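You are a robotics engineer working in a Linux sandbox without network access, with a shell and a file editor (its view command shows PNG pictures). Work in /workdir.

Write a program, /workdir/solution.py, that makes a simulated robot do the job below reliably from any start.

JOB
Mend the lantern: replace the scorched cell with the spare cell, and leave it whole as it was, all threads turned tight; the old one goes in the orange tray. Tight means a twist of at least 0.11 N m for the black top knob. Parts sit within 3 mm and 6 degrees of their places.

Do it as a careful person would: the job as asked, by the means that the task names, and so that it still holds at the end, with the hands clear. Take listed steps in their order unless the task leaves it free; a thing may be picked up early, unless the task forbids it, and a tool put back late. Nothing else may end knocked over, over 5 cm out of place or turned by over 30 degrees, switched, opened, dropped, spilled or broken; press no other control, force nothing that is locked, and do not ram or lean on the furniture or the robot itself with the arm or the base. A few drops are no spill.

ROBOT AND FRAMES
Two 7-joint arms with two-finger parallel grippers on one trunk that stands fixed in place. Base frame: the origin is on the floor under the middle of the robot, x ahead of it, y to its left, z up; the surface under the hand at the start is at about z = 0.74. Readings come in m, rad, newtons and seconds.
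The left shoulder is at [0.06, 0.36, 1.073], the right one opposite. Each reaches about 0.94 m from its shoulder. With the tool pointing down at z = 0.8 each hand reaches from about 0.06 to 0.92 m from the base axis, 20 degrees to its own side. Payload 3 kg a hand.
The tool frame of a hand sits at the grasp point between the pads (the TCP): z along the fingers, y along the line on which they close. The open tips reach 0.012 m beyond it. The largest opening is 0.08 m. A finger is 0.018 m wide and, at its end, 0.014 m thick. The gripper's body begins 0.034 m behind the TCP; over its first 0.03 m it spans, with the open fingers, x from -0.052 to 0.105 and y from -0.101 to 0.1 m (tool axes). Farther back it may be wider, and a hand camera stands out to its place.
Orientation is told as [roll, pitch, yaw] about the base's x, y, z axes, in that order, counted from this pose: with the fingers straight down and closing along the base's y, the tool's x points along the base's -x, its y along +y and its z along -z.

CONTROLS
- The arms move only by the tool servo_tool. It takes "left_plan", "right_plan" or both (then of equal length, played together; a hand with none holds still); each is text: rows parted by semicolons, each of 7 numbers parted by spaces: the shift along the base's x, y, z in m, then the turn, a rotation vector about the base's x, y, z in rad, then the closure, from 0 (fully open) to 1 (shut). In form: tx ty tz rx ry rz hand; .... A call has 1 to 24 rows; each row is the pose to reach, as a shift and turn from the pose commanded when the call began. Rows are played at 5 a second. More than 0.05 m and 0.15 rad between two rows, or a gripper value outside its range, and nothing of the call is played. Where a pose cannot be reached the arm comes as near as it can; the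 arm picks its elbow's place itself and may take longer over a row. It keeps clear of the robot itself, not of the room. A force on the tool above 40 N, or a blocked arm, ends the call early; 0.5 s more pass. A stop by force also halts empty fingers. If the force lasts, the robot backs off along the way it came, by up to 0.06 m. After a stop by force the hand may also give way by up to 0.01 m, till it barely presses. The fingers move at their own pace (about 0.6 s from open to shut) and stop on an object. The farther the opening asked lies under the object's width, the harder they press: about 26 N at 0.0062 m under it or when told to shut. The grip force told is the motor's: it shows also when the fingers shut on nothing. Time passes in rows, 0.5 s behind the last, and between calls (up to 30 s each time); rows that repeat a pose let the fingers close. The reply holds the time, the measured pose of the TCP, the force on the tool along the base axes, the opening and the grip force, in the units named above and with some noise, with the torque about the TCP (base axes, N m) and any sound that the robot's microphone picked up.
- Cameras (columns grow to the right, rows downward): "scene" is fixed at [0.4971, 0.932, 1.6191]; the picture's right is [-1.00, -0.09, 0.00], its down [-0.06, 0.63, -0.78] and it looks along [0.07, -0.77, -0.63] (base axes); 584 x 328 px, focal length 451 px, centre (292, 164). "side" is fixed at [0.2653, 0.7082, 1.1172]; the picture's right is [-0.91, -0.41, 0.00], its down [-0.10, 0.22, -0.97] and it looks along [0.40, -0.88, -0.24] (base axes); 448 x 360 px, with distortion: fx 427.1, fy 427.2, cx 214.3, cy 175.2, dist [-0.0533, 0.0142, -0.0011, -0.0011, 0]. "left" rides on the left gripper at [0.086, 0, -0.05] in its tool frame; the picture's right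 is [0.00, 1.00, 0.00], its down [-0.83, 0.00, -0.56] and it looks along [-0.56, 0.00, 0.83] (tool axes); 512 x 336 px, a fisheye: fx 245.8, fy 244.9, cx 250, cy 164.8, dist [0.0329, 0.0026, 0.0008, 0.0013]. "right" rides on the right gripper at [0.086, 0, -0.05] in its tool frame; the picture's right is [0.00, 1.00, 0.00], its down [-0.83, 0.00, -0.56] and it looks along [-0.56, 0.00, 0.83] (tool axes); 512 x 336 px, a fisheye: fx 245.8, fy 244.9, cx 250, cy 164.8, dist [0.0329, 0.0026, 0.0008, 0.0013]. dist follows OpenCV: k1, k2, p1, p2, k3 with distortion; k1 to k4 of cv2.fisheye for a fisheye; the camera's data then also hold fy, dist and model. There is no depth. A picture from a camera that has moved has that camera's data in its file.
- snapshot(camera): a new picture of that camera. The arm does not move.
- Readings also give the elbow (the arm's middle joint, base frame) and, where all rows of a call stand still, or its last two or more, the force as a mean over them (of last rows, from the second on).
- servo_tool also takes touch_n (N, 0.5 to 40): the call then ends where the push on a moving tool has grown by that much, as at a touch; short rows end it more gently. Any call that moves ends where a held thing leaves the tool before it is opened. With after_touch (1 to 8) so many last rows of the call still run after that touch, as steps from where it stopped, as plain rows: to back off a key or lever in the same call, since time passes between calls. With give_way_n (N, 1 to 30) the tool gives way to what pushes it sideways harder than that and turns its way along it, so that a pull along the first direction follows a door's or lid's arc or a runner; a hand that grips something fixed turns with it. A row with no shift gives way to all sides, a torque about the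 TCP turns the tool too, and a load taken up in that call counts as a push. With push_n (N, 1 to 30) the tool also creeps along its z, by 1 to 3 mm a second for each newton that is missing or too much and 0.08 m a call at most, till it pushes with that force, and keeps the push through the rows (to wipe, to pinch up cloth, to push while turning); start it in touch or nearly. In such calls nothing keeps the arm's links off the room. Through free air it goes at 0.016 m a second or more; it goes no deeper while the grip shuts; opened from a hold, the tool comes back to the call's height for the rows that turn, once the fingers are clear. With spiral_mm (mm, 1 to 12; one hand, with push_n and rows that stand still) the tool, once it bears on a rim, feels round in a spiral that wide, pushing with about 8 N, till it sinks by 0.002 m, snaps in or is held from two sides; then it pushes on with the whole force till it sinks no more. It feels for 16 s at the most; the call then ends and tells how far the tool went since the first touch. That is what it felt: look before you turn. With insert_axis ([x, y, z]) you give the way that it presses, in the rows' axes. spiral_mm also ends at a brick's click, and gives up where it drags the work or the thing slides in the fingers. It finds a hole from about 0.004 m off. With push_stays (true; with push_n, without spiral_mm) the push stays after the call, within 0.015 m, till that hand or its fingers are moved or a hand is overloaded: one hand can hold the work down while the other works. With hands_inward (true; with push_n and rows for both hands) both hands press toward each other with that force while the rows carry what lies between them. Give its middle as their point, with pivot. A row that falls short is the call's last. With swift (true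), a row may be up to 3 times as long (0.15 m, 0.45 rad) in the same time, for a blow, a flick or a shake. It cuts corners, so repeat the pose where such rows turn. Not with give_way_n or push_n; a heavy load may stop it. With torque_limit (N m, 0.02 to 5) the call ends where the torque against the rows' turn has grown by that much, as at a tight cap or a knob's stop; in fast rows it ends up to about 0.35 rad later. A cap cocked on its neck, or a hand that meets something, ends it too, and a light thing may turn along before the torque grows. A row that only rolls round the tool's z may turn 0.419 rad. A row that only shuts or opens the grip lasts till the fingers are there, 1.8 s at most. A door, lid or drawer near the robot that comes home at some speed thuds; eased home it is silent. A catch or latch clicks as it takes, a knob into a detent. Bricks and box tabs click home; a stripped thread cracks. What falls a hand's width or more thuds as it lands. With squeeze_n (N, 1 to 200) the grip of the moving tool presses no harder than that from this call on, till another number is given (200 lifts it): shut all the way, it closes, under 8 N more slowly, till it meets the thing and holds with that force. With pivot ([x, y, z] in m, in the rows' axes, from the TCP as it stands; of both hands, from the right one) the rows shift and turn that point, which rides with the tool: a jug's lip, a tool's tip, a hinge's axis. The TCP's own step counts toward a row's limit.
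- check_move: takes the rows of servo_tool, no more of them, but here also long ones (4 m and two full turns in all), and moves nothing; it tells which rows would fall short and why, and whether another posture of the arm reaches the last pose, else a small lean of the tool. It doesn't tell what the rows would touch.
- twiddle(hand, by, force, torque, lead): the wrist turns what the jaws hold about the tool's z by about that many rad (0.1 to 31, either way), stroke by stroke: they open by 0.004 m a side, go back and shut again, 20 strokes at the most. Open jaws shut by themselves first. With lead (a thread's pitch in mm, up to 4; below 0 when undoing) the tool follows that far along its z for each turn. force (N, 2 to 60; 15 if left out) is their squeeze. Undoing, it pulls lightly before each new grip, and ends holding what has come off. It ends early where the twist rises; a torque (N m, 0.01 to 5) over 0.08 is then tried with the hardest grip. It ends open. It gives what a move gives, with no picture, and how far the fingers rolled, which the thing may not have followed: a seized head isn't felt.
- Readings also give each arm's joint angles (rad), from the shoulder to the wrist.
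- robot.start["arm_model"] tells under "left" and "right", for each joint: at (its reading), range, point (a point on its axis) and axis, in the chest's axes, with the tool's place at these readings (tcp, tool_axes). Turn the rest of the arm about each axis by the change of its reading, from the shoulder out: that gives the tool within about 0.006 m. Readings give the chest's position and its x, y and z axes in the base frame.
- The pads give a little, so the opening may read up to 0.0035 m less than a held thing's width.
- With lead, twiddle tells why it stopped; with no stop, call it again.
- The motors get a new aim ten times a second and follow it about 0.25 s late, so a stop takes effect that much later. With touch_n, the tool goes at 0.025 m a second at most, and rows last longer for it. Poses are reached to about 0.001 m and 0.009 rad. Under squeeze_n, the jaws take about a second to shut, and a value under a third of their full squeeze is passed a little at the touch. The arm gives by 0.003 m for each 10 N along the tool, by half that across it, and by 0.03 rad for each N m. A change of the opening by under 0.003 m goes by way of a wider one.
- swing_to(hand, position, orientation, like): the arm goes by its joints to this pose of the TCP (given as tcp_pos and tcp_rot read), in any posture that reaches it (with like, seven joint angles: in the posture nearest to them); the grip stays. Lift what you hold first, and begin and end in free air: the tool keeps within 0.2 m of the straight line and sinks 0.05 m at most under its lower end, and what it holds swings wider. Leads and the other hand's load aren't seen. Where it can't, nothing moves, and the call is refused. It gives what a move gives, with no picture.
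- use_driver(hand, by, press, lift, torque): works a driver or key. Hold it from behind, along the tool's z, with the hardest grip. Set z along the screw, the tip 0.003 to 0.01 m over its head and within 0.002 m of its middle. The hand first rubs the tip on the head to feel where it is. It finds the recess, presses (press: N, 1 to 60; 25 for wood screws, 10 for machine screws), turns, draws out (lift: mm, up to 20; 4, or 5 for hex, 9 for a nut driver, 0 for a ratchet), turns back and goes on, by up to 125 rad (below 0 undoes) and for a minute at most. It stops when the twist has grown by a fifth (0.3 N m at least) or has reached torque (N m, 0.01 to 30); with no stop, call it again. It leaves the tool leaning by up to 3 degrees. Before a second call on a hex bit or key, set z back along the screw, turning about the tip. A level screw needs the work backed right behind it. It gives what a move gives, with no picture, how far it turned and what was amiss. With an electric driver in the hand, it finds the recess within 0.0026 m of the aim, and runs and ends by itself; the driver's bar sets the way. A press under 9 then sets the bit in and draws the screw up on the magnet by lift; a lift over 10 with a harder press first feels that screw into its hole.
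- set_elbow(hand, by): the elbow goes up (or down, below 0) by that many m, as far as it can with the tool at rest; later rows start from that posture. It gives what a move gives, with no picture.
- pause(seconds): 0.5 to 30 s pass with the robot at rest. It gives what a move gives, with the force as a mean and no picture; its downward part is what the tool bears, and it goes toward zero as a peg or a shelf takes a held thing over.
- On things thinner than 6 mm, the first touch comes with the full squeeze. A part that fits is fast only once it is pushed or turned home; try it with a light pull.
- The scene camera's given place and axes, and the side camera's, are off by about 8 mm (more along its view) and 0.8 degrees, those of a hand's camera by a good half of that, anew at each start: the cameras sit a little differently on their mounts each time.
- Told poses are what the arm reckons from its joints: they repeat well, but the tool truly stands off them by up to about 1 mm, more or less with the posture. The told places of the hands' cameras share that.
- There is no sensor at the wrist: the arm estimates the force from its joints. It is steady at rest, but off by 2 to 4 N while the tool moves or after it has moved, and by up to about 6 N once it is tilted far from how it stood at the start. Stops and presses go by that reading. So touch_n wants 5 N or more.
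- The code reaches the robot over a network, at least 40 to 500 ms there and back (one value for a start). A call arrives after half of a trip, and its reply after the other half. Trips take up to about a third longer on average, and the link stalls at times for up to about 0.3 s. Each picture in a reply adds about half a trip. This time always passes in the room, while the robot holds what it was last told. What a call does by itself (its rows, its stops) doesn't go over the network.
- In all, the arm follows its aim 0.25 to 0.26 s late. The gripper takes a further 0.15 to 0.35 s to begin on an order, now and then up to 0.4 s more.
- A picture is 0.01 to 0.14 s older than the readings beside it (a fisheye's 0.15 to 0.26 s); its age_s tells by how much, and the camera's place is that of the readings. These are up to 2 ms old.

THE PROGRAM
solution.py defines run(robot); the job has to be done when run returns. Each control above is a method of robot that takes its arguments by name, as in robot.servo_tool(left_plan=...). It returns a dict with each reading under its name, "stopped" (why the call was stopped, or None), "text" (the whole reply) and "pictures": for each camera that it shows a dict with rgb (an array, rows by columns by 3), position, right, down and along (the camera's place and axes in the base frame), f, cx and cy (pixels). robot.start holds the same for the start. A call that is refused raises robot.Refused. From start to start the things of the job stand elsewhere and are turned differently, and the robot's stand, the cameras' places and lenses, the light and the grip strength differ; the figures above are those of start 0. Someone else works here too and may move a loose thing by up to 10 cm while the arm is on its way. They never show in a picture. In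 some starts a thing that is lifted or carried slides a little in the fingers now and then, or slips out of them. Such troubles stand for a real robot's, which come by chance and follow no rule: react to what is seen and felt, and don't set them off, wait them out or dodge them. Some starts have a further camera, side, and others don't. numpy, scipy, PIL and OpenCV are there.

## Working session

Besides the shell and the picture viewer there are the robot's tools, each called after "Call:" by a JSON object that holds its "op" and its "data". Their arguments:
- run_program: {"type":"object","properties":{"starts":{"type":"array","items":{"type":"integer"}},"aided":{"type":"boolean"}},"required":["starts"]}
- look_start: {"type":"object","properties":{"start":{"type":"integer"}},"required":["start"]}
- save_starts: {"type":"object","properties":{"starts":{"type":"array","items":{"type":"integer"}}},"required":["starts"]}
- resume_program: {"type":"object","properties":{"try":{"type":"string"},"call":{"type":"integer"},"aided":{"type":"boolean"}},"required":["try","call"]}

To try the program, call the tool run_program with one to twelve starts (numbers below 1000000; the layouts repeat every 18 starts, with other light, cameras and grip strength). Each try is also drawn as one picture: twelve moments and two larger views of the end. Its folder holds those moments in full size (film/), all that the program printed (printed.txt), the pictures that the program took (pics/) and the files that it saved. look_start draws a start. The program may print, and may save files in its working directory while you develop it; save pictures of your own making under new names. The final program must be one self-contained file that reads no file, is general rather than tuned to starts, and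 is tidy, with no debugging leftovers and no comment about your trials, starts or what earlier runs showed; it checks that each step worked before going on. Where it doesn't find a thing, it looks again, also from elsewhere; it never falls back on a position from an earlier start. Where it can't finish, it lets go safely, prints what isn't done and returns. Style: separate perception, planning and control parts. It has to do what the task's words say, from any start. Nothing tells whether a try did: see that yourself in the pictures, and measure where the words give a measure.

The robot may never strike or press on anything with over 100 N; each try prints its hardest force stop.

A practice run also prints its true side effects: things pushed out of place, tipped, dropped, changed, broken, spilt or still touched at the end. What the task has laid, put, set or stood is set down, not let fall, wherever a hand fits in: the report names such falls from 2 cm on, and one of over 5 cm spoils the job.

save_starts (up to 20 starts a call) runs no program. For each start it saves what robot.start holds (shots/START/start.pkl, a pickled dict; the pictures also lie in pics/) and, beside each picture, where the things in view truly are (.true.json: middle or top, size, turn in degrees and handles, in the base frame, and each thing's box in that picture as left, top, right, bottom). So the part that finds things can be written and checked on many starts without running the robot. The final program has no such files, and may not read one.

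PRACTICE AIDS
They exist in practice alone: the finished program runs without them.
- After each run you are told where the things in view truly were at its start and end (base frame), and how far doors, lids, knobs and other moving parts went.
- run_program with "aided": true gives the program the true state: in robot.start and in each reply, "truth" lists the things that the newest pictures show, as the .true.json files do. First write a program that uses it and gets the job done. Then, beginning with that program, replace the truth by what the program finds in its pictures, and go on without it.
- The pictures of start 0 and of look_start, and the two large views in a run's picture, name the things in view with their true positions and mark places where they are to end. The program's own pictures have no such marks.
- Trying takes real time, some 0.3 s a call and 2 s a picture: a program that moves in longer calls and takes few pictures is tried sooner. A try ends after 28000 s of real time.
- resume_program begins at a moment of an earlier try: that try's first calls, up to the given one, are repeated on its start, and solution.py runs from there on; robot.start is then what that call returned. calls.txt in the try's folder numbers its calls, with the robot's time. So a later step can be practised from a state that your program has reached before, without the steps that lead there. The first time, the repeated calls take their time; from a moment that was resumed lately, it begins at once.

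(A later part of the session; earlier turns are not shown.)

```bash
cd /workdir; ls; ls runs | tail -30; wc -l src/*; cat runs/033_start114/log.txt | head -300
```

```text
build.py
crop.py
dev
ls_truth.py
mont.py
pics
pr.sh
runs
shots
solution.py
solution_032.py
src
src_021
src_024
src_026
src_032
src_old
start0
topng.py
v
028_start9
029_start6
030_start6
031_start13
031_start31
031_start49
032_start100
032_start101
032_start102
032_start103
032_start104
032_start105
032_start106
032_start107
032_start108
032_start109
032_start110
032_start111
033_start101
033_start104
033_start107
033_start112
033_start113
033_start114
033_start115
033_start116
033_start117
033_start119
033_start122
033_start137
  189 src/a_geometry.py
  175 src/b_models.py
  655 src/c_perception.py
  353 src/d_planning.py
  582 src/e_control.py
 1954 total
t0 c0 survey
t5 c4    look p001 right S(0.5596 -0.3499 1.1001 y0 l-14)
t11 c8    look p002 right S(0.5604 -0.0002 1.1002 y0 l-14)
t11 c8  calibrate
t15 c11     look p003 right S(0.6573 -0.0227 0.9258 y-53 l-0)
t20 c15     look p004 right S(0.6878 -0.0388 0.9289 y16 l-20)
t25 c19     look p005 right S(0.6635 -0.0909 0.9194 y79 l11)
t29 c22     look p006 right S(0.6820 -0.0538 0.9289 y131 l-6)
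t35 c27     look p007 right S(0.6731 -0.0437 0.9158 y187 l-0)
t42 c31     look p008 right S(0.6726 -0.0434 0.9156 y72 l-0)
t48 c35     look p009 right S(0.6727 -0.0431 0.9157 y-42 l-0)
t48 c35 survey -> None mount[-5.9 -0.  -7.5 -1.7  3.9 -3.2] spare[1.3 -1.6 0.5] tray[2. -1.] foot[1. -0.2] y-0/-169 cpu3.8
t48 c35 take_off knob
t48 c35  pick knob
t55 c38   approach [38: S(0.6745 -0.0401 0.8806 y28 l0)] 0.9050 -> S(0.6745 -0.0401 0.8806 y28 l0) S(0.6742 -0.0403 0.9160 y27 l0) cpu0.0
t55 c39     look p010 right S(0.6742 -0.0403 0.9160 y27 l0)
t55 c39   check knob -> True spare[1.3 -1.6 0.5] tray[2. 1.] foot[0.9 -0.2] y-0/-169 cpu0.4
t59 c41   lower 0.9308 -> False S(0.6742 -0.0403 0.9159 y27 l0) cpu0.0
t59 c42     look p011 right S(0.6742 -0.0403 0.9159 y27 l0)
t59 c42   check knob -> True spare[1.3 -1.6 0.5] tray[2. 2.] foot[0.9 -0.2] y-0/-169 cpu0.4
t68 c47   lower 0.8808 -> False S(0.6744 -0.0405 0.8804 y28 l0) cpu0.0
t69 c48   unscrew
t69 c49      look p012 right S(0.6744 -0.0405 0.8804 y28 l0)
t69 c49    watch_lantern -> 0.0012 undone-0.00 Tz0.24 F[-0.1, -1.0, 0.6] rel0 spare[1.3 -1.6 0.5] tray[2. 2.] foot[1.1 -0. ] y-0/-169 cpu0.2
t71 c51      look p013 right S(0.6744 -0.0402 0.8808 y-40 l-0)
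t71 c51    watch_lantern -> 0.0054 undone-0.01 Tz0.32 F[0.6, 0.4, 0.3] rel0 spare[1.3 -1.6 0.5] tray[2. 2.] foot[0.9 -0.2] y0/-169 cpu0.2
t74 c53    grip knob -> None w0.0277 cpu0.0
t77 c56      look p014 right S(0.6742 -0.0406 0.8809 y27 l0)
t77 c56    watch_lantern -> 0.0000 undone1.14 Tz0.01 F[-0.4, 0.5, -0.7] rel66 spare[1.3 -1.6 0.5] tray[2. 2.] foot[1. -0.2] y0/-169 cpu0.2
t80 c58      look p015 right S(0.6741 -0.0402 0.8810 y-39 l-0)
t80 c58    watch_lantern -> 0.0004 undone1.14 Tz0.04 F[-0.2, 0.5, 0.0] rel66 spare[1.3 -1.6 0.5] tray[2. 2.] foot[0.9 -0.6] y0/-169 cpu0.2
t82 c60    grip knob -> None w0.0281 cpu0.0
t85 c63      look p016 right S(0.6744 -0.0407 0.8811 y27 l-0)
t85 c63    watch_lantern -> 0.0224 undone2.27 Tz0.18 F[-1.0, 0.6, 1.8] rel132 spare[1.3 -1.6 0.5] tray[2. 2.] foot[0.9 -0.4] y2/-169 cpu0.2
t88 c65      look p017 right S(0.6744 -0.0405 0.8808 y-39 l-0)
t88 c65    watch_lantern -> -0.0230 undone2.29 Tz0.02 F[0.0, 0.4, 1.6] rel132 spare[1.3 -1.6 0.5] tray[2. 2.] foot[1.1 -0.3] y0/-169 cpu0.2
t90 c67    grip knob -> None w0.0281 cpu0.0
t93 c70      look p018 right S(0.6742 -0.0400 0.8822 y27 l0)
t93 c70    watch_lantern -> -0.0000 undone3.44 Tz0.01 F[-0.8, 0.4, 0.3] rel199 spare[1.3 -1.6 0.5] tray[2. 2.] foot[0.7 -0.1] y0/-169 cpu0.2
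t96 c72      look p019 right S(0.6745 -0.0403 0.8822 y-39 l0)
t96 c72    watch_lantern -> -0.0032 undone3.45 Tz0.00 F[0.0, 1.2, 0.8] rel199 spare[1.3 -1.6 0.5] tray[2. 2.] foot[0.8 -0.3] y0/-169 cpu0.2
t98 c74    grip knob -> None w0.0277 cpu0.0
t103 c77      look p020 right S(0.6746 -0.0397 0.8816 y184 l-0)
t103 c77    watch_lantern -> -0.0294 undone7.38 Tz0.19 F[-0.2, -0.3, 1.5] rel66 spare[1.3 -1.6 0.5] tray[2. 2.] foot[0.9 0.4] y-1/-170 cpu0.2
t106 c79      look p021 right S(0.6744 -0.0403 0.8818 y-39 l0)
t106 c79    watch_lantern -> 0.0063 undone7.37 Tz0.12 F[-0.9, -1.1, 0.7] rel66 spare[1.3 -1.6 0.5] tray[2. 2.] foot[1. -0.1] y-0/-170 cpu0.2
t112 c84    grip knob -> None w0.0281 cpu0.0
t116 c87      look p022 right S(0.6741 -0.0391 0.8825 y184 l-0)
t116 c87    watch_lantern -> 0.0015 undone11.27 Tz0.07 F[-0.3, 0.1, -0.4] rel290 spare[1.3 -1.6 0.5] tray[2. 2.] foot[1.2 -0.2] y-0/-170 cpu0.2
t120 c89      look p023 right S(0.6739 -0.0386 0.8824 y-39 l-0)
t120 c89    watch_lantern -> 0.0043 undone11.26 Tz0.12 F[0.2, -0.2, 0.7] rel290 spare[1.3 -1.6 0.5] tray[2. 2.] foot[1.6 -0.5] y0/-170 cpu0.2
t123 c92    grip knob -> None w0.0277 cpu0.0
t128 c95      look p024 right S(0.6750 -0.0386 0.8829 y185 l0)
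t128 c95    watch_lantern -> -0.0133 undone15.18 Tz0.07 F[-0.2, -0.4, 0.7] rel156 spare[1.3 -1.6 0.5] tray[2. 2.] foot[0.5 0.3] y-1/-170 cpu0.2
t131 c97      look p025 right S(0.6747 -0.0384 0.8830 y-39 l0)
t131 c97    watch_lantern -> 0.0051 undone15.17 Tz0.06 F[-0.8, 0.7, 1.5] rel156 spare[1.3 -1.6 0.5] tray[2. 2.] foot[0.6 -0. ] y-0/-170 cpu0.2
t134 c99    grip knob -> None w0.0281 cpu0.0
t138 c102      look p026 right S(0.6754 -0.0383 0.8839 y184 l-0)
t138 c102    watch_lantern -> -0.0119 undone19.08 Tz0.18 F[0.7, 0.6, 0.8] rel20 spare[1.3 -1.6 0.5] tray[2. 2.] foot[1. -0.1] y-0/-171 cpu0.2
t142 c104      look p027 right S(0.6752 -0.0380 0.8839 y-39 l-0)
t142 c104    watch_lantern -> 0.0062 undone19.08 Tz0.19 F[-1.0, -0.1, -0.3] rel20 spare[1.3 -1.6 0.5] tray[2. 2.] foot[1.3 -0.8] y0/-171 cpu0.2
t147 c108    grip knob -> None w0.0277 cpu0.0
t151 c111      look p028 right S(0.6757 -0.0380 0.8844 y185 l0)
t151 c111    watch_lantern -> -0.0160 undone22.99 Tz0.15 F[-0.1, 0.2, 0.1] rel245 spare[1.3 -1.6 0.5] tray[2. 2.] foot[1.5 0.5] y-1/-171 cpu0.2
t155 c113      look p029 right S(0.6756 -0.0381 0.8844 y-39 l0)
t155 c113    watch_lantern -> 0.0048 undone22.99 Tz0.12 F[-1.1, -0.6, 1.5] rel245 spare[1.3 -1.6 0.5] tray[2. 2.] foot[1.3 0.4] y-0/-171 cpu0.2
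t158 c115    grip knob -> None w0.0281 cpu0.0
t162 c118      look p030 right S(0.6755 -0.0366 0.8847 y184 l-0)
t162 c118    watch_lantern -> -0.0299 undone26.92 Tz0.14 F[-0.2, -0.1, -0.1] rel112 spare[1.3 -1.6 0.5] tray[2. 2.] foot[0.9 0. ] y-0/-173 cpu0.2
t166 c120      look p031 right S(0.6751 -0.0367 0.8848 y-39 l-0)
t166 c120    watch_lantern -> 0.0064 undone26.91 Tz0.19 F[0.5, -1.2, 0.8] rel112 spare[1.3 -1.6 0.5] tray[2. 2.] foot[0.8 -0.3] y0/-173 cpu0.2
t170 c123    grip knob -> None w0.0277 cpu0.0
t174 c126      look p032 right S(0.6760 -0.0345 0.8862 y184 l0)
t174 c126    watch_lantern -> -0.0384 undone30.85 Tz0.29 F[0.9, 0.2, 0.9] rel339 spare[1.3 -1.6 0.5] tray[2. 2.] foot[1. 0.5] y-1/-174 cpu0.2
t178 c128      look p033 right S(0.6759 -0.0342 0.8867 y-39 l-0)
t178 c128    watch_lantern -> 0.0083 undone30.84 Tz0.08 F[-1.0, 0.4, 0.1] rel339 spare[1.3 -1.6 0.5] tray[2. 2.] foot[1.1 0.2] y-0/-174 cpu0.2
t182 c132    grip knob -> None w0.0281 cpu0.0
t187 c135      look p034 right S(0.6761 -0.0313 0.8861 y185 l0)
t187 c135    watch_lantern -> -0.0268 undone34.77 Tz0.13 F[-0.5, 0.1, 0.2] rel205 spare[1.3 -1.6 0.5] tray[2. 2.] foot[1.5 0.3] y-0/-176 cpu0.2
t191 c137      look p035 right S(0.6758 -0.0310 0.8862 y-39 l-0)
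t191 c137    watch_lantern -> 0.0081 undone34.76 Tz0.10 F[-0.8, 0.0, 0.5] rel205 spare[1.3 -1.6 0.5] tray[2. 2.] foot[1.6 0.1] y0/-176 cpu0.2
t196 c142    grip knob -> None w0.0277 cpu0.0
t202 c145      look p036 right S(0.6751 -0.0282 0.8867 y185 l0)
t202 c145    watch_lantern -> -0.0284 undone38.69 Tz0.09 F[0.8, 0.0, 1.0] rel72 spare[1.3 -1.6 0.5] tray[2. 2.] foot[1.8 -0.1] y-0/-177 cpu0.2
t205 c147      look p037 right S(0.6770 -0.0304 0.8875 y-38 l-0)
t205 c147    watch_lantern -> 0.0064 undone38.68 Tz0.17 F[-1.4, -0.7, 0.3] rel72 spare[1.3 -1.6 0.5] tray[2. 2.] foot[2. -0.8] y0/-177 cpu0.2
t208 c149    grip knob -> None w0.0281 cpu0.0
t212 c152      look p038 right S(0.6769 -0.0277 0.8918 y185 l-0)
t212 c152    comes_off -> True  cpu0.2
t215 c155     look p039 right S(0.6769 -0.0275 0.9070 y185 l-0)
t215 c155     fit_held True [ 0.2 -0.1 -0.1] lean0.1
t215 c155   check None -> True knob*[0.3 -0.2 -0.4] spare[1.3 -1.6 0.5] tray[2. 2.] foot[1.7 0.1] y-0/-178 cpu0.2
t215 c155  park knob right
t224 c159   approach [323: S(0.5209 0.0410 0.7563 y41 l0)] 0.7800 -> S(0.5209 0.0410 0.7563 y41 l0) S(0.5210 0.0408 0.7968 y41 l0) cpu0.2
t224 c160     look p040 right S(0.5210 0.0408 0.7968 y41 l0)
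t224 c160     fit_held True [-0.6 -0.4 -0.6] lean0.1
t224 c160   check None -> True knob*[0.8 -0.1 -0. ] spare[1.3 -1.6 0.5] tray[2. 2.] foot[1.7 0.1] y-0/-178 cpu0.1
t231 c162     ! stopped in row 16 (right hand): the force on the tool changed by as mu [] [0.521, 0.0414, 0.7558] [0.4, 0.6, 1.3]
t231 c162   lower 0.7477 -> True S(0.5210 0.0414 0.7558 y41 l0) cpu0.0
t234 c165     look p041 right S(0.5207 0.0405 0.8058 y41 l-0)
t234 c165   check knob -> True knob[0.9 -0.7 -0.2] spare[1.3 -1.6 0.5] tray[2. 2.] foot[1.7 0.1] y-0/-178 cpu0.1
t234 c165 take_off hood
t234 c165  pick hood
t238 c168   approach [38: S(0.6768 -0.0258 0.8487 y28 l0)] 0.9050 -> S(0.6768 -0.0258 0.8487 y28 l0) S(0.6756 -0.0253 0.9158 y28 l-0) cpu0.0
t238 c169     look p042 right S(0.6756 -0.0253 0.9158 y28 l-0)
t238 c169   check hood -> True knob[1.4 -1.3 -0.1] spare[1.3 -1.6 0.5] tray[2. 2.] foot[2. -0.] y-0/-178 cpu0.4
t245 c172   lower 0.8990 -> False S(0.6775 -0.0260 0.8989 y28 l-0) cpu0.0
t245 c173     look p043 right S(0.6775 -0.0260 0.8989 y28 l-0)
t245 c173   check hood -> True knob[1.6 -1.6 -0.1] spare[1.3 -1.6 0.5] tray[2. 1.] foot[2.1 -0.2] y-0/-178 cpu0.5
t252 c176   lower 0.8489 -> False S(0.6773 -0.0260 0.8488 y28 l-0) cpu0.0
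t257 c181   grip hood -> None w0.0517 cpu0.0
t260 c182     ! stopped in row 10 (right hand): the held thing left the tool; the comm [] [0.6766, -0.0269, 0.9609] [0.2, 0.1, 1.7]
t260 c182 PRINT Trouble: the hood has slipped out of the fingers.
t261 c183 take_off hood
t261 c183  search hood
t263 c186     look p044 right S(0.6428 -0.0454 0.9520 y28 l-9)
t269 c190     look p045 right S(0.6903 -0.0908 0.9443 y103 l0)
t278 c195     look p046 right S(0.6314 0.0204 0.9443 y-46 l-0)
t297 c201     look p047 right S(0.6861 -0.0210 0.9558 y208 l-17)
t297 c201  search hood -> None knob[2.5 -1.5 -0.1] hood[-1.7 -1.8 -0.4] tilt6/6 spare[1.3 -1.6 0.5] tray[3. -1.] foot[2.1 -0.2] y-0/-178 cpu17.5
t297 c201 take_off lamp deck
t297 c201  clear_way lamp deck
t297 c201   pick hood
t316 c205    approach [38: S(0.6766 -0.0338 0.8595 y29 l0)] 0.9050 -> S(0.6766 -0.0338 0.8595 y29 l0) S(0.6765 -0.0342 0.9159 y29 l0) cpu0.0
t316 c206      look p048 right S(0.6765 -0.0342 0.9159 y29 l0)
t316 c206    check hood -> True knob[1.1 -1.8 -0.1] hood[-1.4 -1.6 -0.4] tilt6/6 spare[1.3 -1.6 0.5] tray[3. -1.] foot[2.1 -0.2] y-0/-178 cpu0.2
t321 c209    lower 0.9096 -> False S(0.6768 -0.0340 0.9098 y29 l0) cpu0.0
t321 c210      look p049 right S(0.6768 -0.0340 0.9098 y29 l0)
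t321 c210    check hood -> True knob[1.3 -1.8 -0.1] hood[-1.2 -1.7 -0.4] tilt6/6 spare[1.3 -1.6 0.5] tray[2. 1.] foot[2.1 -0.2] y-0/-178 cpu0.3
t329 c215    lower 0.8595 -> False S(0.6777 -0.0339 0.8594 y28 l-0) cpu0.0
t335 c220    grip hood -> None w0.0528 cpu0.0
t338 c222      look p050 right S(0.6774 -0.0340 0.9814 y29 l0)
t338 c222      fit_held True [0.3 1.4 3.8] lean3.7
t338 c222    check None -> True knob[1.3 -1.2 -0.1] hood*[-0.4 -2.6 -3.7] tilt3/5 spare[1.3 -1.6 0.5] tray[2. 1.] foot[2.1 -0.2] y-0/-178 cpu0.2
t338 c222   park hood right
t343 c225    approach [334: S(0.6791 -0.2217 0.8390 y13 l4)] 0.7800 -> S(0.6791 -0.2217 0.8390 y13 l4) S(0.6799 -0.2219 0.8790 y13 l3) cpu0.1
t343 c226      look p051 right S(0.6799 -0.2219 0.8790 y13 l3)
t343 c226      fit_held True [1.9 0.3 0.2] lean5.0
t343 c226    check None -> True knob[1.3 -1.2 -0.1] hood*[-1.2 -2.3 -4.4] tilt2/7 spare[2.1 -1.4 0.5] tray[2. 1.] foot[1. -0.8] y0/-178 cpu0.3
t350 c228      ! stopped in row 16 (right hand): the force on the tool changed by as mu [] [0.6791, -0.2217, 0.8387] [0.5, 0.7, 1.6]
t350 c228    lower 0.8313 -> True S(0.6791 -0.2217 0.8387 y13 l5) cpu0.0
t354 c231      look p052 right S(0.6783 -0.2214 0.8890 y13 l5)
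t354 c231    check hood -> True knob[1.3 -1.2 -0.1] hood[0.5 -0.8 -0.4] spare[1.9 -1.2 0.4] tray[2. 1.] foot[0.8 -0.7] y0/-178 cpu0.3
t354 c231  pick lamp deck
t357 c233   approach [38: S(0.6758 -0.0266 0.8429 y28 l0)] 0.9050 -> S(0.6758 -0.0266 0.8429 y28 l0) S(0.6760 -0.0269 0.9160 y28 l-0) cpu0.0
t357 c234     look p053 right S(0.6760 -0.0269 0.9160 y28 l-0)
t357 c234   check lamp deck -> True knob[1.4 -1.4 -0.1] hood[1.2 -0.9 -0.3] spare[1.9 -1.2 0.4] tray[2. 1.] foot[1.4 -1.3] y1/-178 cpu0.4
t364 c237   lower 0.8930 -> False S(0.6769 -0.0270 0.8930 y28 l0) cpu0.0
t364 c238     look p054 right S(0.6769 -0.0270 0.8930 y28 l0)
t364 c238   check lamp deck -> True knob[1.1 -1.5 -0.1] hood[1.3 -1.2 -0.3] spare[1.9 -1.2 0.4] tray[2. 1.] foot[1.3 -1.3] y1/-178 cpu0.4
t372 c243   lower 0.8430 -> False S(0.6763 -0.0268 0.8425 y28 l0) cpu0.0
t376 c246   grip lamp deck -> None w0.0201 cpu0.0
t379 c249     look p055 right S(0.6759 -0.0271 0.9123 y28 l-0)
t379 c249     fit_held True [-0.1 -0.4 -0.1] lean-0.4
t379 c249   check None -> True knob[1.5 -1.5 -0.1] hood[1.4 -1.1 -0.3] deck*[1.2 -0.4 0.1] spare[1.9 -1.2 0.4] tray[2. 1.] foot[1.4 -1.1] y1/-178 cpu0.3
t379 c249  park lamp deck right
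t385 c252   approach [262: S(0.5796 0.1202 0.7633 y43 l-0)] 0.7800 -> S(0.5796 0.1202 0.7633 y43 l-0) S(0.5793 0.1204 0.8025 y43 l-0) cpu0.1
t385 c253     look p056 right S(0.5793 0.1204 0.8025 y43 l-0)
t385 c253     fit_held True [ 0.3 -0.3 -0.1] lean-0.4
t385 c253   check None -> True knob[1.5 -1.5 -0.1] hood[1.4 -1.1 -0.3] deck*[1.6 -0.3 0.4] spare[1.9 -1.2 0.4] tray[2. 1.] foot[1.4 -1.1] y1/-178 cpu0.1
t392 c255     ! stopped in row 16 (right hand): the force on the tool changed by as mu [] [0.5803, 0.1211, 0.7637] [-0.3, -0.2, 1.3]
t392 c255   lower 0.7552 -> True S(0.5803 0.1211 0.7637 y43 l-0) cpu0.0
t394 c258     look p057 right S(0.5798 0.1206 0.8138 y43 l-1)
t394 c258   check lamp deck -> True knob[1.5 -1.5 -0.1] hood[1.4 -1.1 -0.3] deck[1.2 -0.6 0.2] spare[1.9 -1.2 0.4] tray[2. 1.] foot[1.4 -1.1] y1/-178 cpu0.1
t394 c258 identify
t400 c262    look p058 right S(0.6423 -0.0451 0.9516 y29 l-8)
t400 c262 dispose
t406 c264  pick scorched cell
t406 c264   calibrate
t412 c268      look p059 left S(0.6858 -0.0022 0.9276 y-112 l-0)
t417 c272      look p060 left S(0.6583 -0.0190 0.9290 y-44 l-20)
t422 c276      look p061 left S(0.6315 -0.0432 0.9184 y19 l12)
t426 c279      look p062 left S(0.6719 -0.0407 0.9299 y71 l-6)
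t429 c282      look p063 left S(0.6764 -0.0268 0.9161 y37 l0)
t435 c286      look p064 left S(0.6770 -0.0267 0.9160 y-77 l0)
t442 c290      look p065 left S(0.6769 -0.0264 0.9164 y-192 l-0)
t449 c293   approach [1: S(0.6754 -0.0057 0.8050 y-88 l35)] 0.9050 -> S(0.6754 -0.0057 0.8050 y-88 l35) S(0.6746 -0.0059 0.9181 y-87 l17) cpu0.0
t449 c294     look p066 left S(0.6746 -0.0059 0.9181 y-87 l17)
t449 c294   check scorched cell -> True knob[1.5 0.4 -0.1] hood[0.3 -0.3 -0.2] deck[1.2 -0.6 0.2] spare[1.9 -1.2 0.4] tray[2. 1.] foot[1.1 0.1] y1/-178 cpu0.4
t459 c297   lower 0.8548 -> False S(0.6753 -0.0058 0.8547 y-87 l35) cpu0.0
t459 c298     look p067 left S(0.6753 -0.0058 0.8547 y-87 l35)
t459 c298   check scorched cell -> True knob[1.5 0.4 -0.1] hood[0.3 -0.3 -0.2] deck[1.2 -0.6 0.2] spare[1.9 -1.2 0.4] tray[2. 1.] foot[0.7 -0. ] y0/-178 cpu0.4
t467 c302   lower 0.8051 -> False S(0.6749 -0.0057 0.8061 y-88 l35) cpu0.0
t472 c307   grip scorched cell -> None w0.0175 cpu0.0
t475 c310     look p068 left S(0.6733 0.0347 0.8409 y-88 l35)
t475 c310     fit_held True [-0.1 -0.4 -0.6] lean34.9
t475 c310   check None -> True knob[1.2 0.9 -0.1] hood[0.3 -0.3 -0.2] deck[1.2 -0.6 0.2] old*[-0.1 0.7 0.4] spare[1.9 -1.2 0.4] tray[2. 1.] foot[0.7 -0. ] y0/-178 cpu0.2
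t482 c313  approach [27: S(0.8152 0.1240 0.7716 y-177 l-35)] 0.7800 -> S(0.8152 0.1240 0.7716 y-177 l-35) S(0.8158 0.1233 0.8128 y-177 l-35) cpu0.0
t482 c314    look p069 left S(0.8158 0.1233 0.8128 y-177 l-35)
t482 c314    fit_held True [ 0.8 -0.4  0.5] lean34.7
t482 c314  check tray -> True knob[1.2 0.9 -0.1] hood[0.3 -0.3 -0.2] deck[1.2 -0.6 0.2] old*[0.4 1.1 0.8] tilt70/70 spare[1.9 -1.2 0.4] tray[1. -0.] foot[0.7 -0. ] y0/-178 cpu0.4
t489 c316    ! stopped in row 18 (left hand): the force on the tool changed by as muc [] [0.8139, 0.1226, 0.7708] [1.2, 0.2, -2.7]
t489 c316  lower 0.7644 -> True S(0.8139 0.1226 0.7708 y-177 l-36) cpu0.0
t492 c319    look p070 left S(0.8138 0.1226 0.8208 y-177 l-36)
t492 c319  check scorched cell -> True knob[1.2 0.9 -0.1] hood[0.3 -0.3 -0.2] deck[1.2 -0.6 0.2] old[-0.3 0.8 -3.9] tilt90/90 spare[1.9 -1.2 0.4] tray[1. -0.] foot[0.7 -0. ] y0/-178 cpu0.3
t492 c319 put_in spare cell
t492 c319  insert spare cell
t503 c323   pick spare cell
t508 c326    approach [40: S(0.6593 -0.3877 0.7909 y58 l35)] 0.9050 -> S(0.6593 -0.3877 0.7909 y58 l35) S(0.6597 -0.3875 0.9184 y58 l17) cpu0.0
t508 c327      look p071 right S(0.6597 -0.3875 0.9184 y58 l17)
t508 c327    check spare cell -> True knob[1.2 0.9 -0.1] hood[0.1 -2.1 -0.3] deck[1.2 -0.6 0.2] old[-0.3 0.8 -3.9] tilt90/90 spare[1.3 -1.  0.5] foot[0.7 -0. ] y0/-178 cpu0.2
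t520 c331    lower 0.8410 -> False S(0.6587 -0.3879 0.8409 y58 l35) cpu0.0
t520 c332      look p072 right S(0.6587 -0.3879 0.8409 y58 l35)
t520 c332    check spare cell -> True knob[1.2 0.9 -0.1] hood[-0.3 -1.4 -0.5] deck[1.2 -0.6 0.2] old[-0.3 0.8 -3.9] tilt90/90 spare[1.3 -0.1 0.5] foot[0.7 -0. ] y0/-178 cpu0.2
t526 c334    lower 0.7910 -> False S(0.6586 -0.3866 0.7910 y58 l35) cpu0.0
t528 c336    grip spare cell -> None w0.0179 cpu0.0
t530 c338      look p073 right S(0.6587 -0.3863 0.8322 y58 l35)
t530 c338      fit_held True [-0.4 -0.  -0.6] lean34.8
t530 c338    check None -> True knob[1.2 0.9 -0.1] hood[-0.2 -1.7 -0.5] deck[1.2 -0.6 0.2] old[-0.3 0.8 -3.9] tilt90/90 spare*[0.2 -0.  0.1] foot[0.7 -0. ] y0/-178 cpu0.2
t530 c338 PRINT Trouble: the right arm has no way there.
t530 c338 park spare cell right
t542 c344  approach [319: S(0.5979 -0.1783 0.7906 y-39 l35)] 0.7800 -> S(0.5979 -0.1783 0.7906 y-39 l35) S(0.5981 -0.1791 0.8320 y-39 l17) cpu0.0
t542 c345    look p074 right S(0.5981 -0.1791 0.8320 y-39 l17)
t542 c345    fit_held True [ 0.1  0.6 -0.3] lean34.8
t542 c345  check None -> True knob[1.2 0.9 -0.1] hood[-0.2 -1.7 -0.5] old[-0.3 0.8 -3.9] tilt90/90 spare*[1.1 -0.7 0.2] tilt18/18 tray[1. -0.] foot[0.7 -0. ] y0/-178 cpu0.1
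t551 c348    ! stopped in row 16 (right hand): the force on the tool changed by as mu [] [0.5974, -0.1783, 0.7912] [0.0, 1.1, 1.4]
t551 c348  lower 0.7824 -> True S(0.5974 -0.1783 0.7912 y-39 l35) cpu0.0
t554 c351    look p075 right S(0.5970 -0.1784 0.8410 y-39 l35)
t554 c351  check spare cell -> True knob[1.2 0.9 -0.1] hood[0.6 -0.5 -0.2] old[-0.3 0.8 -3.9] tilt90/90 spare[1.6 -0.5 0.6] tray[1. -0.] foot[0.7 -0. ] y0/-178 cpu0.2
t554 c351 put_in spare cell
t554 c351  insert spare cell
t554 c351   pick spare cell
t558 c354    approach [14: S(0.5973 -0.1775 0.7911 y-42 l35)] 0.9050 -> S(0.5973 -0.1775 0.7911 y-42 l35) S(0.5976 -0.1774 0.9190 y-41 l17) cpu0.0
t558 c355      look p076 right S(0.5976 -0.1774 0.9190 y-41 l17)
t558 c355    check spare cell -> True knob[1.2 0.9 -0.1] hood[0.4 -0.8 -0.3] old[-0.3 0.8 -3.9] tilt90/90 spare[1.2 -0.9 0.5] tray[1. -0.] foot[1.1 -0.4] y1/-178 cpu0.3
t570 c359    lower 0.8410 -> False S(0.5973 -0.1779 0.8405 y-42 l35) cpu0.0
t570 c360      look p077 right S(0.5973 -0.1779 0.8405 y-42 l35)
t570 c360    check spare cell -> True knob[1.2 0.9 -0.1] hood[0.4 -0.6 0. ] old[-0.3 0.8 -3.9] tilt90/90 spare[1.6 -0.7 0.7] tray[1. -0.] foot[1.1 -0.4] y1/-178 cpu0.2
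t576 c362    lower 0.7912 -> False S(0.5970 -0.1778 0.7911 y-42 l35) cpu0.0
t578 c364    grip spare cell -> None w0.0179 cpu0.0
t580 c366      look p078 right S(0.5973 -0.1771 0.8324 y-41 l35)
t580 c366      fit_held True [ 0.3  0.2 -0.7] lean34.8
t580 c366    check None -> True knob[1.2 0.9 -0.1] hood[0.4 -0.6 0. ] old[-0.3 0.8 -3.9] tilt90/90 spare*[0.4 -0.5 0.3] tray[1. -0.] foot[1.1 -0.4] y1/-178 cpu0.1
t580 c366 PRINT Trouble: the right arm has no way there.
t580 c366 park spare cell right
t585 c369  approach [317: S(0.5979 -0.1787 0.7906 y-39 l35)] 0.7800 -> S(0.5979 -0.1787 0.7906 y-39 l35) S(0.5977 -0.1791 0.8322 y-39 l17) cpu0.0
t585 c370    look p079 right S(0.5977 -0.1791 0.8322 y-39 l17)
t585 c370    fit_held True [-0.1  0.2  0. ] lean34.8
t585 c370  check None -> True knob[1.2 0.9 -0.1] hood[0.4 -0.6 0. ] old[-0.3 0.8 -3.9] tilt90/90 spare*[0.8 -0.9 0.2] tilt17/18 tray[1. -0.] foot[1.1 -0.4] y1/-178 cpu0.1
t592 c372    ! stopped in row 16 (right hand): the force on the tool changed by as mu [] [0.598, -0.1788, 0.7911] [0.5, 0.2, 1.6]
t592 c372  lower 0.7825 -> True S(0.5980 -0.1788 0.7911 y-39 l35) cpu0.0
t595 c375    look p080 right S(0.5978 -0.1787 0.8410 y-39 l35)
t595 c375  check spare cell -> True knob[1.2 0.9 -0.1] hood[0.4 -0.7 -0.2] old[-0.3 0.8 -3.9] tilt90/90 spare[1.3 -0.2 0.6] tray[1. -0.] foot[1.1 -0.4] y1/-178 cpu0.2
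t595 c375 put_in spare cell
t595 c375  insert spare cell
t595 c375   pick spare cell
t600 c378    approach [14: S(0.5981 -0.1782 0.7911 y-42 l35)] 0.9050 -> S(0.5981 -0.1782 0.7911 y-42 l35) S(0.5977 -0.1776 0.9178 y-42 l17) cpu0.0
t600 c379      look p081 right S(0.5977 -0.1776 0.9178 y-42 l17)
t600 c379    check spare cell -> True knob[1.2 0.9 -0.1] hood[0.3 -0.7 -0.2] old[-0.3 0.8 -3.9] tilt90/90 spare[1. -0.4 0.5] tray[1. -0.] foot[1. -0.3] y0/-178 cpu0.3
t612 c383    lower 0.8410 -> False S(0.5977 -0.1785 0.8418 y-42 l35) cpu0.0
t612 c384      look p082 right S(0.5977 -0.1785 0.8418 y-42 l35)
t612 c384    check spare cell -> True knob[1.2 0.9 -0.1] hood[0.3 -0.5 -0.3] old[-0.3 0.8 -3.9] tilt90/90 spare[1.4 -0.2 0.5] tray[1. -0.] foot[1. -0.3] y0/-178 cpu0.2
t621 c389    lower 0.7910 -> False S(0.5986 -0.1779 0.7908 y-41 l35) cpu0.0
t625 c393    grip spare cell -> None w0.0175 cpu0.0
t626 c395      look p083 right S(0.5978 -0.1774 0.8325 y-41 l35)
t626 c395      fit_held True [-0.4  0.1 -0.8] lean34.9
t626 c395    check None -> True knob[1.2 0.9 -0.1] hood[0.3 -0.5 -0.3] old[-0.3 0.8 -3.9] tilt90/90 spare*[1. -0.3 0.5] tray[1. -0.] foot[1. -0.3] y0/-178 cpu0.1
t626 c395 PRINT Trouble: the right arm has no way there.
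t626 c395 park spare cell right
t632 c398  approach [318: S(0.5977 -0.1783 0.7905 y-39 l35)] 0.7800 -> S(0.5977 -0.1783 0.7905 y-39 l35) S(0.5978 -0.1785 0.8317 y-39 l17) cpu0.0
t632 c399    look p084 right S(0.5978 -0.1785 0.8317 y-39 l17)
t632 c399    fit_held True [ 0.2  0.2 -0.2] lean35.0
t632 c399  check None -> True knob[1.2 0.9 -0.1] hood[0.3 -0.5 -0.3] old[-0.3 0.8 -3.9] tilt90/90 spare*[0.6 -0.4 0.8] tilt18/18 tray[1. -0.] foot[1. -0.3] y0/-178 cpu0.1
t639 c401    ! stopped in row 16 (right hand): the force on the tool changed by as mu [] [0.5976, -0.1784, 0.7916] [-0.3, 1.5, 0.6]
t639 c401  lower 0.7825 -> True S(0.5976 -0.1784 0.7916 y-39 l35) cpu0.0
t642 c404    look p085 right S(0.5976 -0.1786 0.8410 y-39 l35)
t642 c404  check spare cell -> True knob[1.2 0.9 -0.1] hood[0.2 -0.6 -0. ] old[-0.3 0.8 -3.9] tilt90/90 spare[1. -0.5 0.7] tray[1. -0.] foot[1. -0.3] y0/-178 cpu0.2
t642 c404 put_in spare cell
t642 c404  insert spare cell
t642 c404   pick spare cell
t647 c407    approach [14: S(0.5978 -0.1785 0.7912 y-42 l35)] 0.9050 -> S(0.5978 -0.1785 0.7912 y-42 l35) S(0.5974 -0.1773 0.9186 y-41 l17) cpu0.0
t647 c408      look p086 right S(0.5974 -0.1773 0.9186 y-41 l17)
t647 c408    check spare cell -> True knob[1.2 0.9 -0.1] hood[0.6 -1.7 -0.3] old[-0.3 0.8 -3.9] tilt90/90 spare[1. -1.5 0.5] tray[1. -0.] foot[1.2 -1.2] y1/-178 cpu0.3
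t659 c412    lower 0.8410 -> False S(0.5982 -0.1797 0.8412 y-42 l35) cpu0.0
t659 c413      look p087 right S(0.5982 -0.1797 0.8412 y-42 l35)
t659 c413    check spare cell -> True knob[1.2 0.9 -0.1] hood[-0. -0.5 -0.1] old[-0.3 0.8 -3.9] tilt90/90 spare[1.1 -0.5 0.7] tray[1. -0.] foot[1.2 -1.2] y1/-178 cpu0.2
t664 c415    lower 0.7912 -> False S(0.5979 -0.1781 0.7911 y-42 l35) cpu0.0
t667 c417    grip spare cell -> None w0.0175 cpu0.0
t669 c419      look p088 right S(0.5977 -0.1782 0.8324 y-42 l35)
t669 c419      fit_held True [ 0.1  0.4 -0.7] lean34.6
t669 c419    check None -> True knob[1.2 0.9 -0.1] hood[-0. -0.5 -0.1] old[-0.3 0.8 -3.9] tilt90/90 spare*[0.7 -0.5 0.5] tray[1. -0.] foot[1.2 -1.2] y1/-178 cpu0.1
t669 c419 PRINT Trouble: the right arm has no way there.
t669 c419 park spare cell right
t673 c421  approach [318: S(0.5980 -0.1789 0.7904 y-39 l35)] 0.7800 -> S(0.5980 -0.1789 0.7904 y-39 l35) S(0.5981 -0.1791 0.8313 y-39 l17) cpu0.0
t673 c422    look p089 right S(0.5981 -0.1791 0.8313 y-39 l17)
t673 c422    fit_held True [-0.2 -0.1 -0.3] lean34.6
t673 c422  check None -> True knob[1.2 0.9 -0.1] hood[-0. -0.5 -0.1] old[-0.3 0.8 -3.9] tilt90/90 spare*[0.9 -0.9 0.9] tilt17/18 tray[1. -0.] foot[1.2 -1.2] y1/-178 cpu0.1
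t681 c425    ! stopped in row 16 (right hand): the force on the tool changed by as mu [] [0.5978, -0.1786, 0.7912] [-0.1, 0.7, 0.8]
t681 c425  lower 0.7820 -> True S(0.5978 -0.1786 0.7912 y-39 l34) cpu0.0
t684 c428    look p090 right S(0.5977 -0.1787 0.8409 y-39 l34)
t684 c428  check spare cell -> True knob[1.2 0.9 -0.1] hood[0.5 -0.7 -0.1] old[-0.3 0.8 -3.9] tilt90/90 spare[1.1 -1.  0.6] tray[1. -0.] foot[1.2 -1.2] y1/-178 cpu0.2
t684 c428 put_in spare cell
t684 c428  insert spare cell
t684 c428   pick spare cell
t689 c431    approach [14: S(0.5979 -0.1780 0.7911 y-42 l35)] 0.9050 -> S(0.5979 -0.1780 0.7911 y-42 l35) S(0.5979 -0.1777 0.9193 y-42 l17) cpu0.0
t689 c432      look p091 right S(0.5979 -0.1777 0.9193 y-42 l17)
t689 c432    check spare cell -> True knob[1.2 0.9 -0.1] hood[0.6 -0.7 -0.3] old[-0.3 0.8 -3.9] tilt90/90 spare[0.8 -1.1 0.5] tray[1. -0.] foot[1.2 -0.2] y1/-178 cpu0.3
t701 c436    lower 0.8410 -> False S(0.5975 -0.1778 0.8411 y-41 l35) cpu0.0
t701 c437      look p092 right S(0.5975 -0.1778 0.8411 y-41 l35)
t701 c437    check spare cell -> True knob[1.2 0.9 -0.1] hood[0.4 -0.5 0.1] old[-0.3 0.8 -3.9] tilt90/90 spare[1.2 -0.9 0.7] tray[1. -0.] foot[1.2 -0.2] y1/-178 cpu0.2
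```

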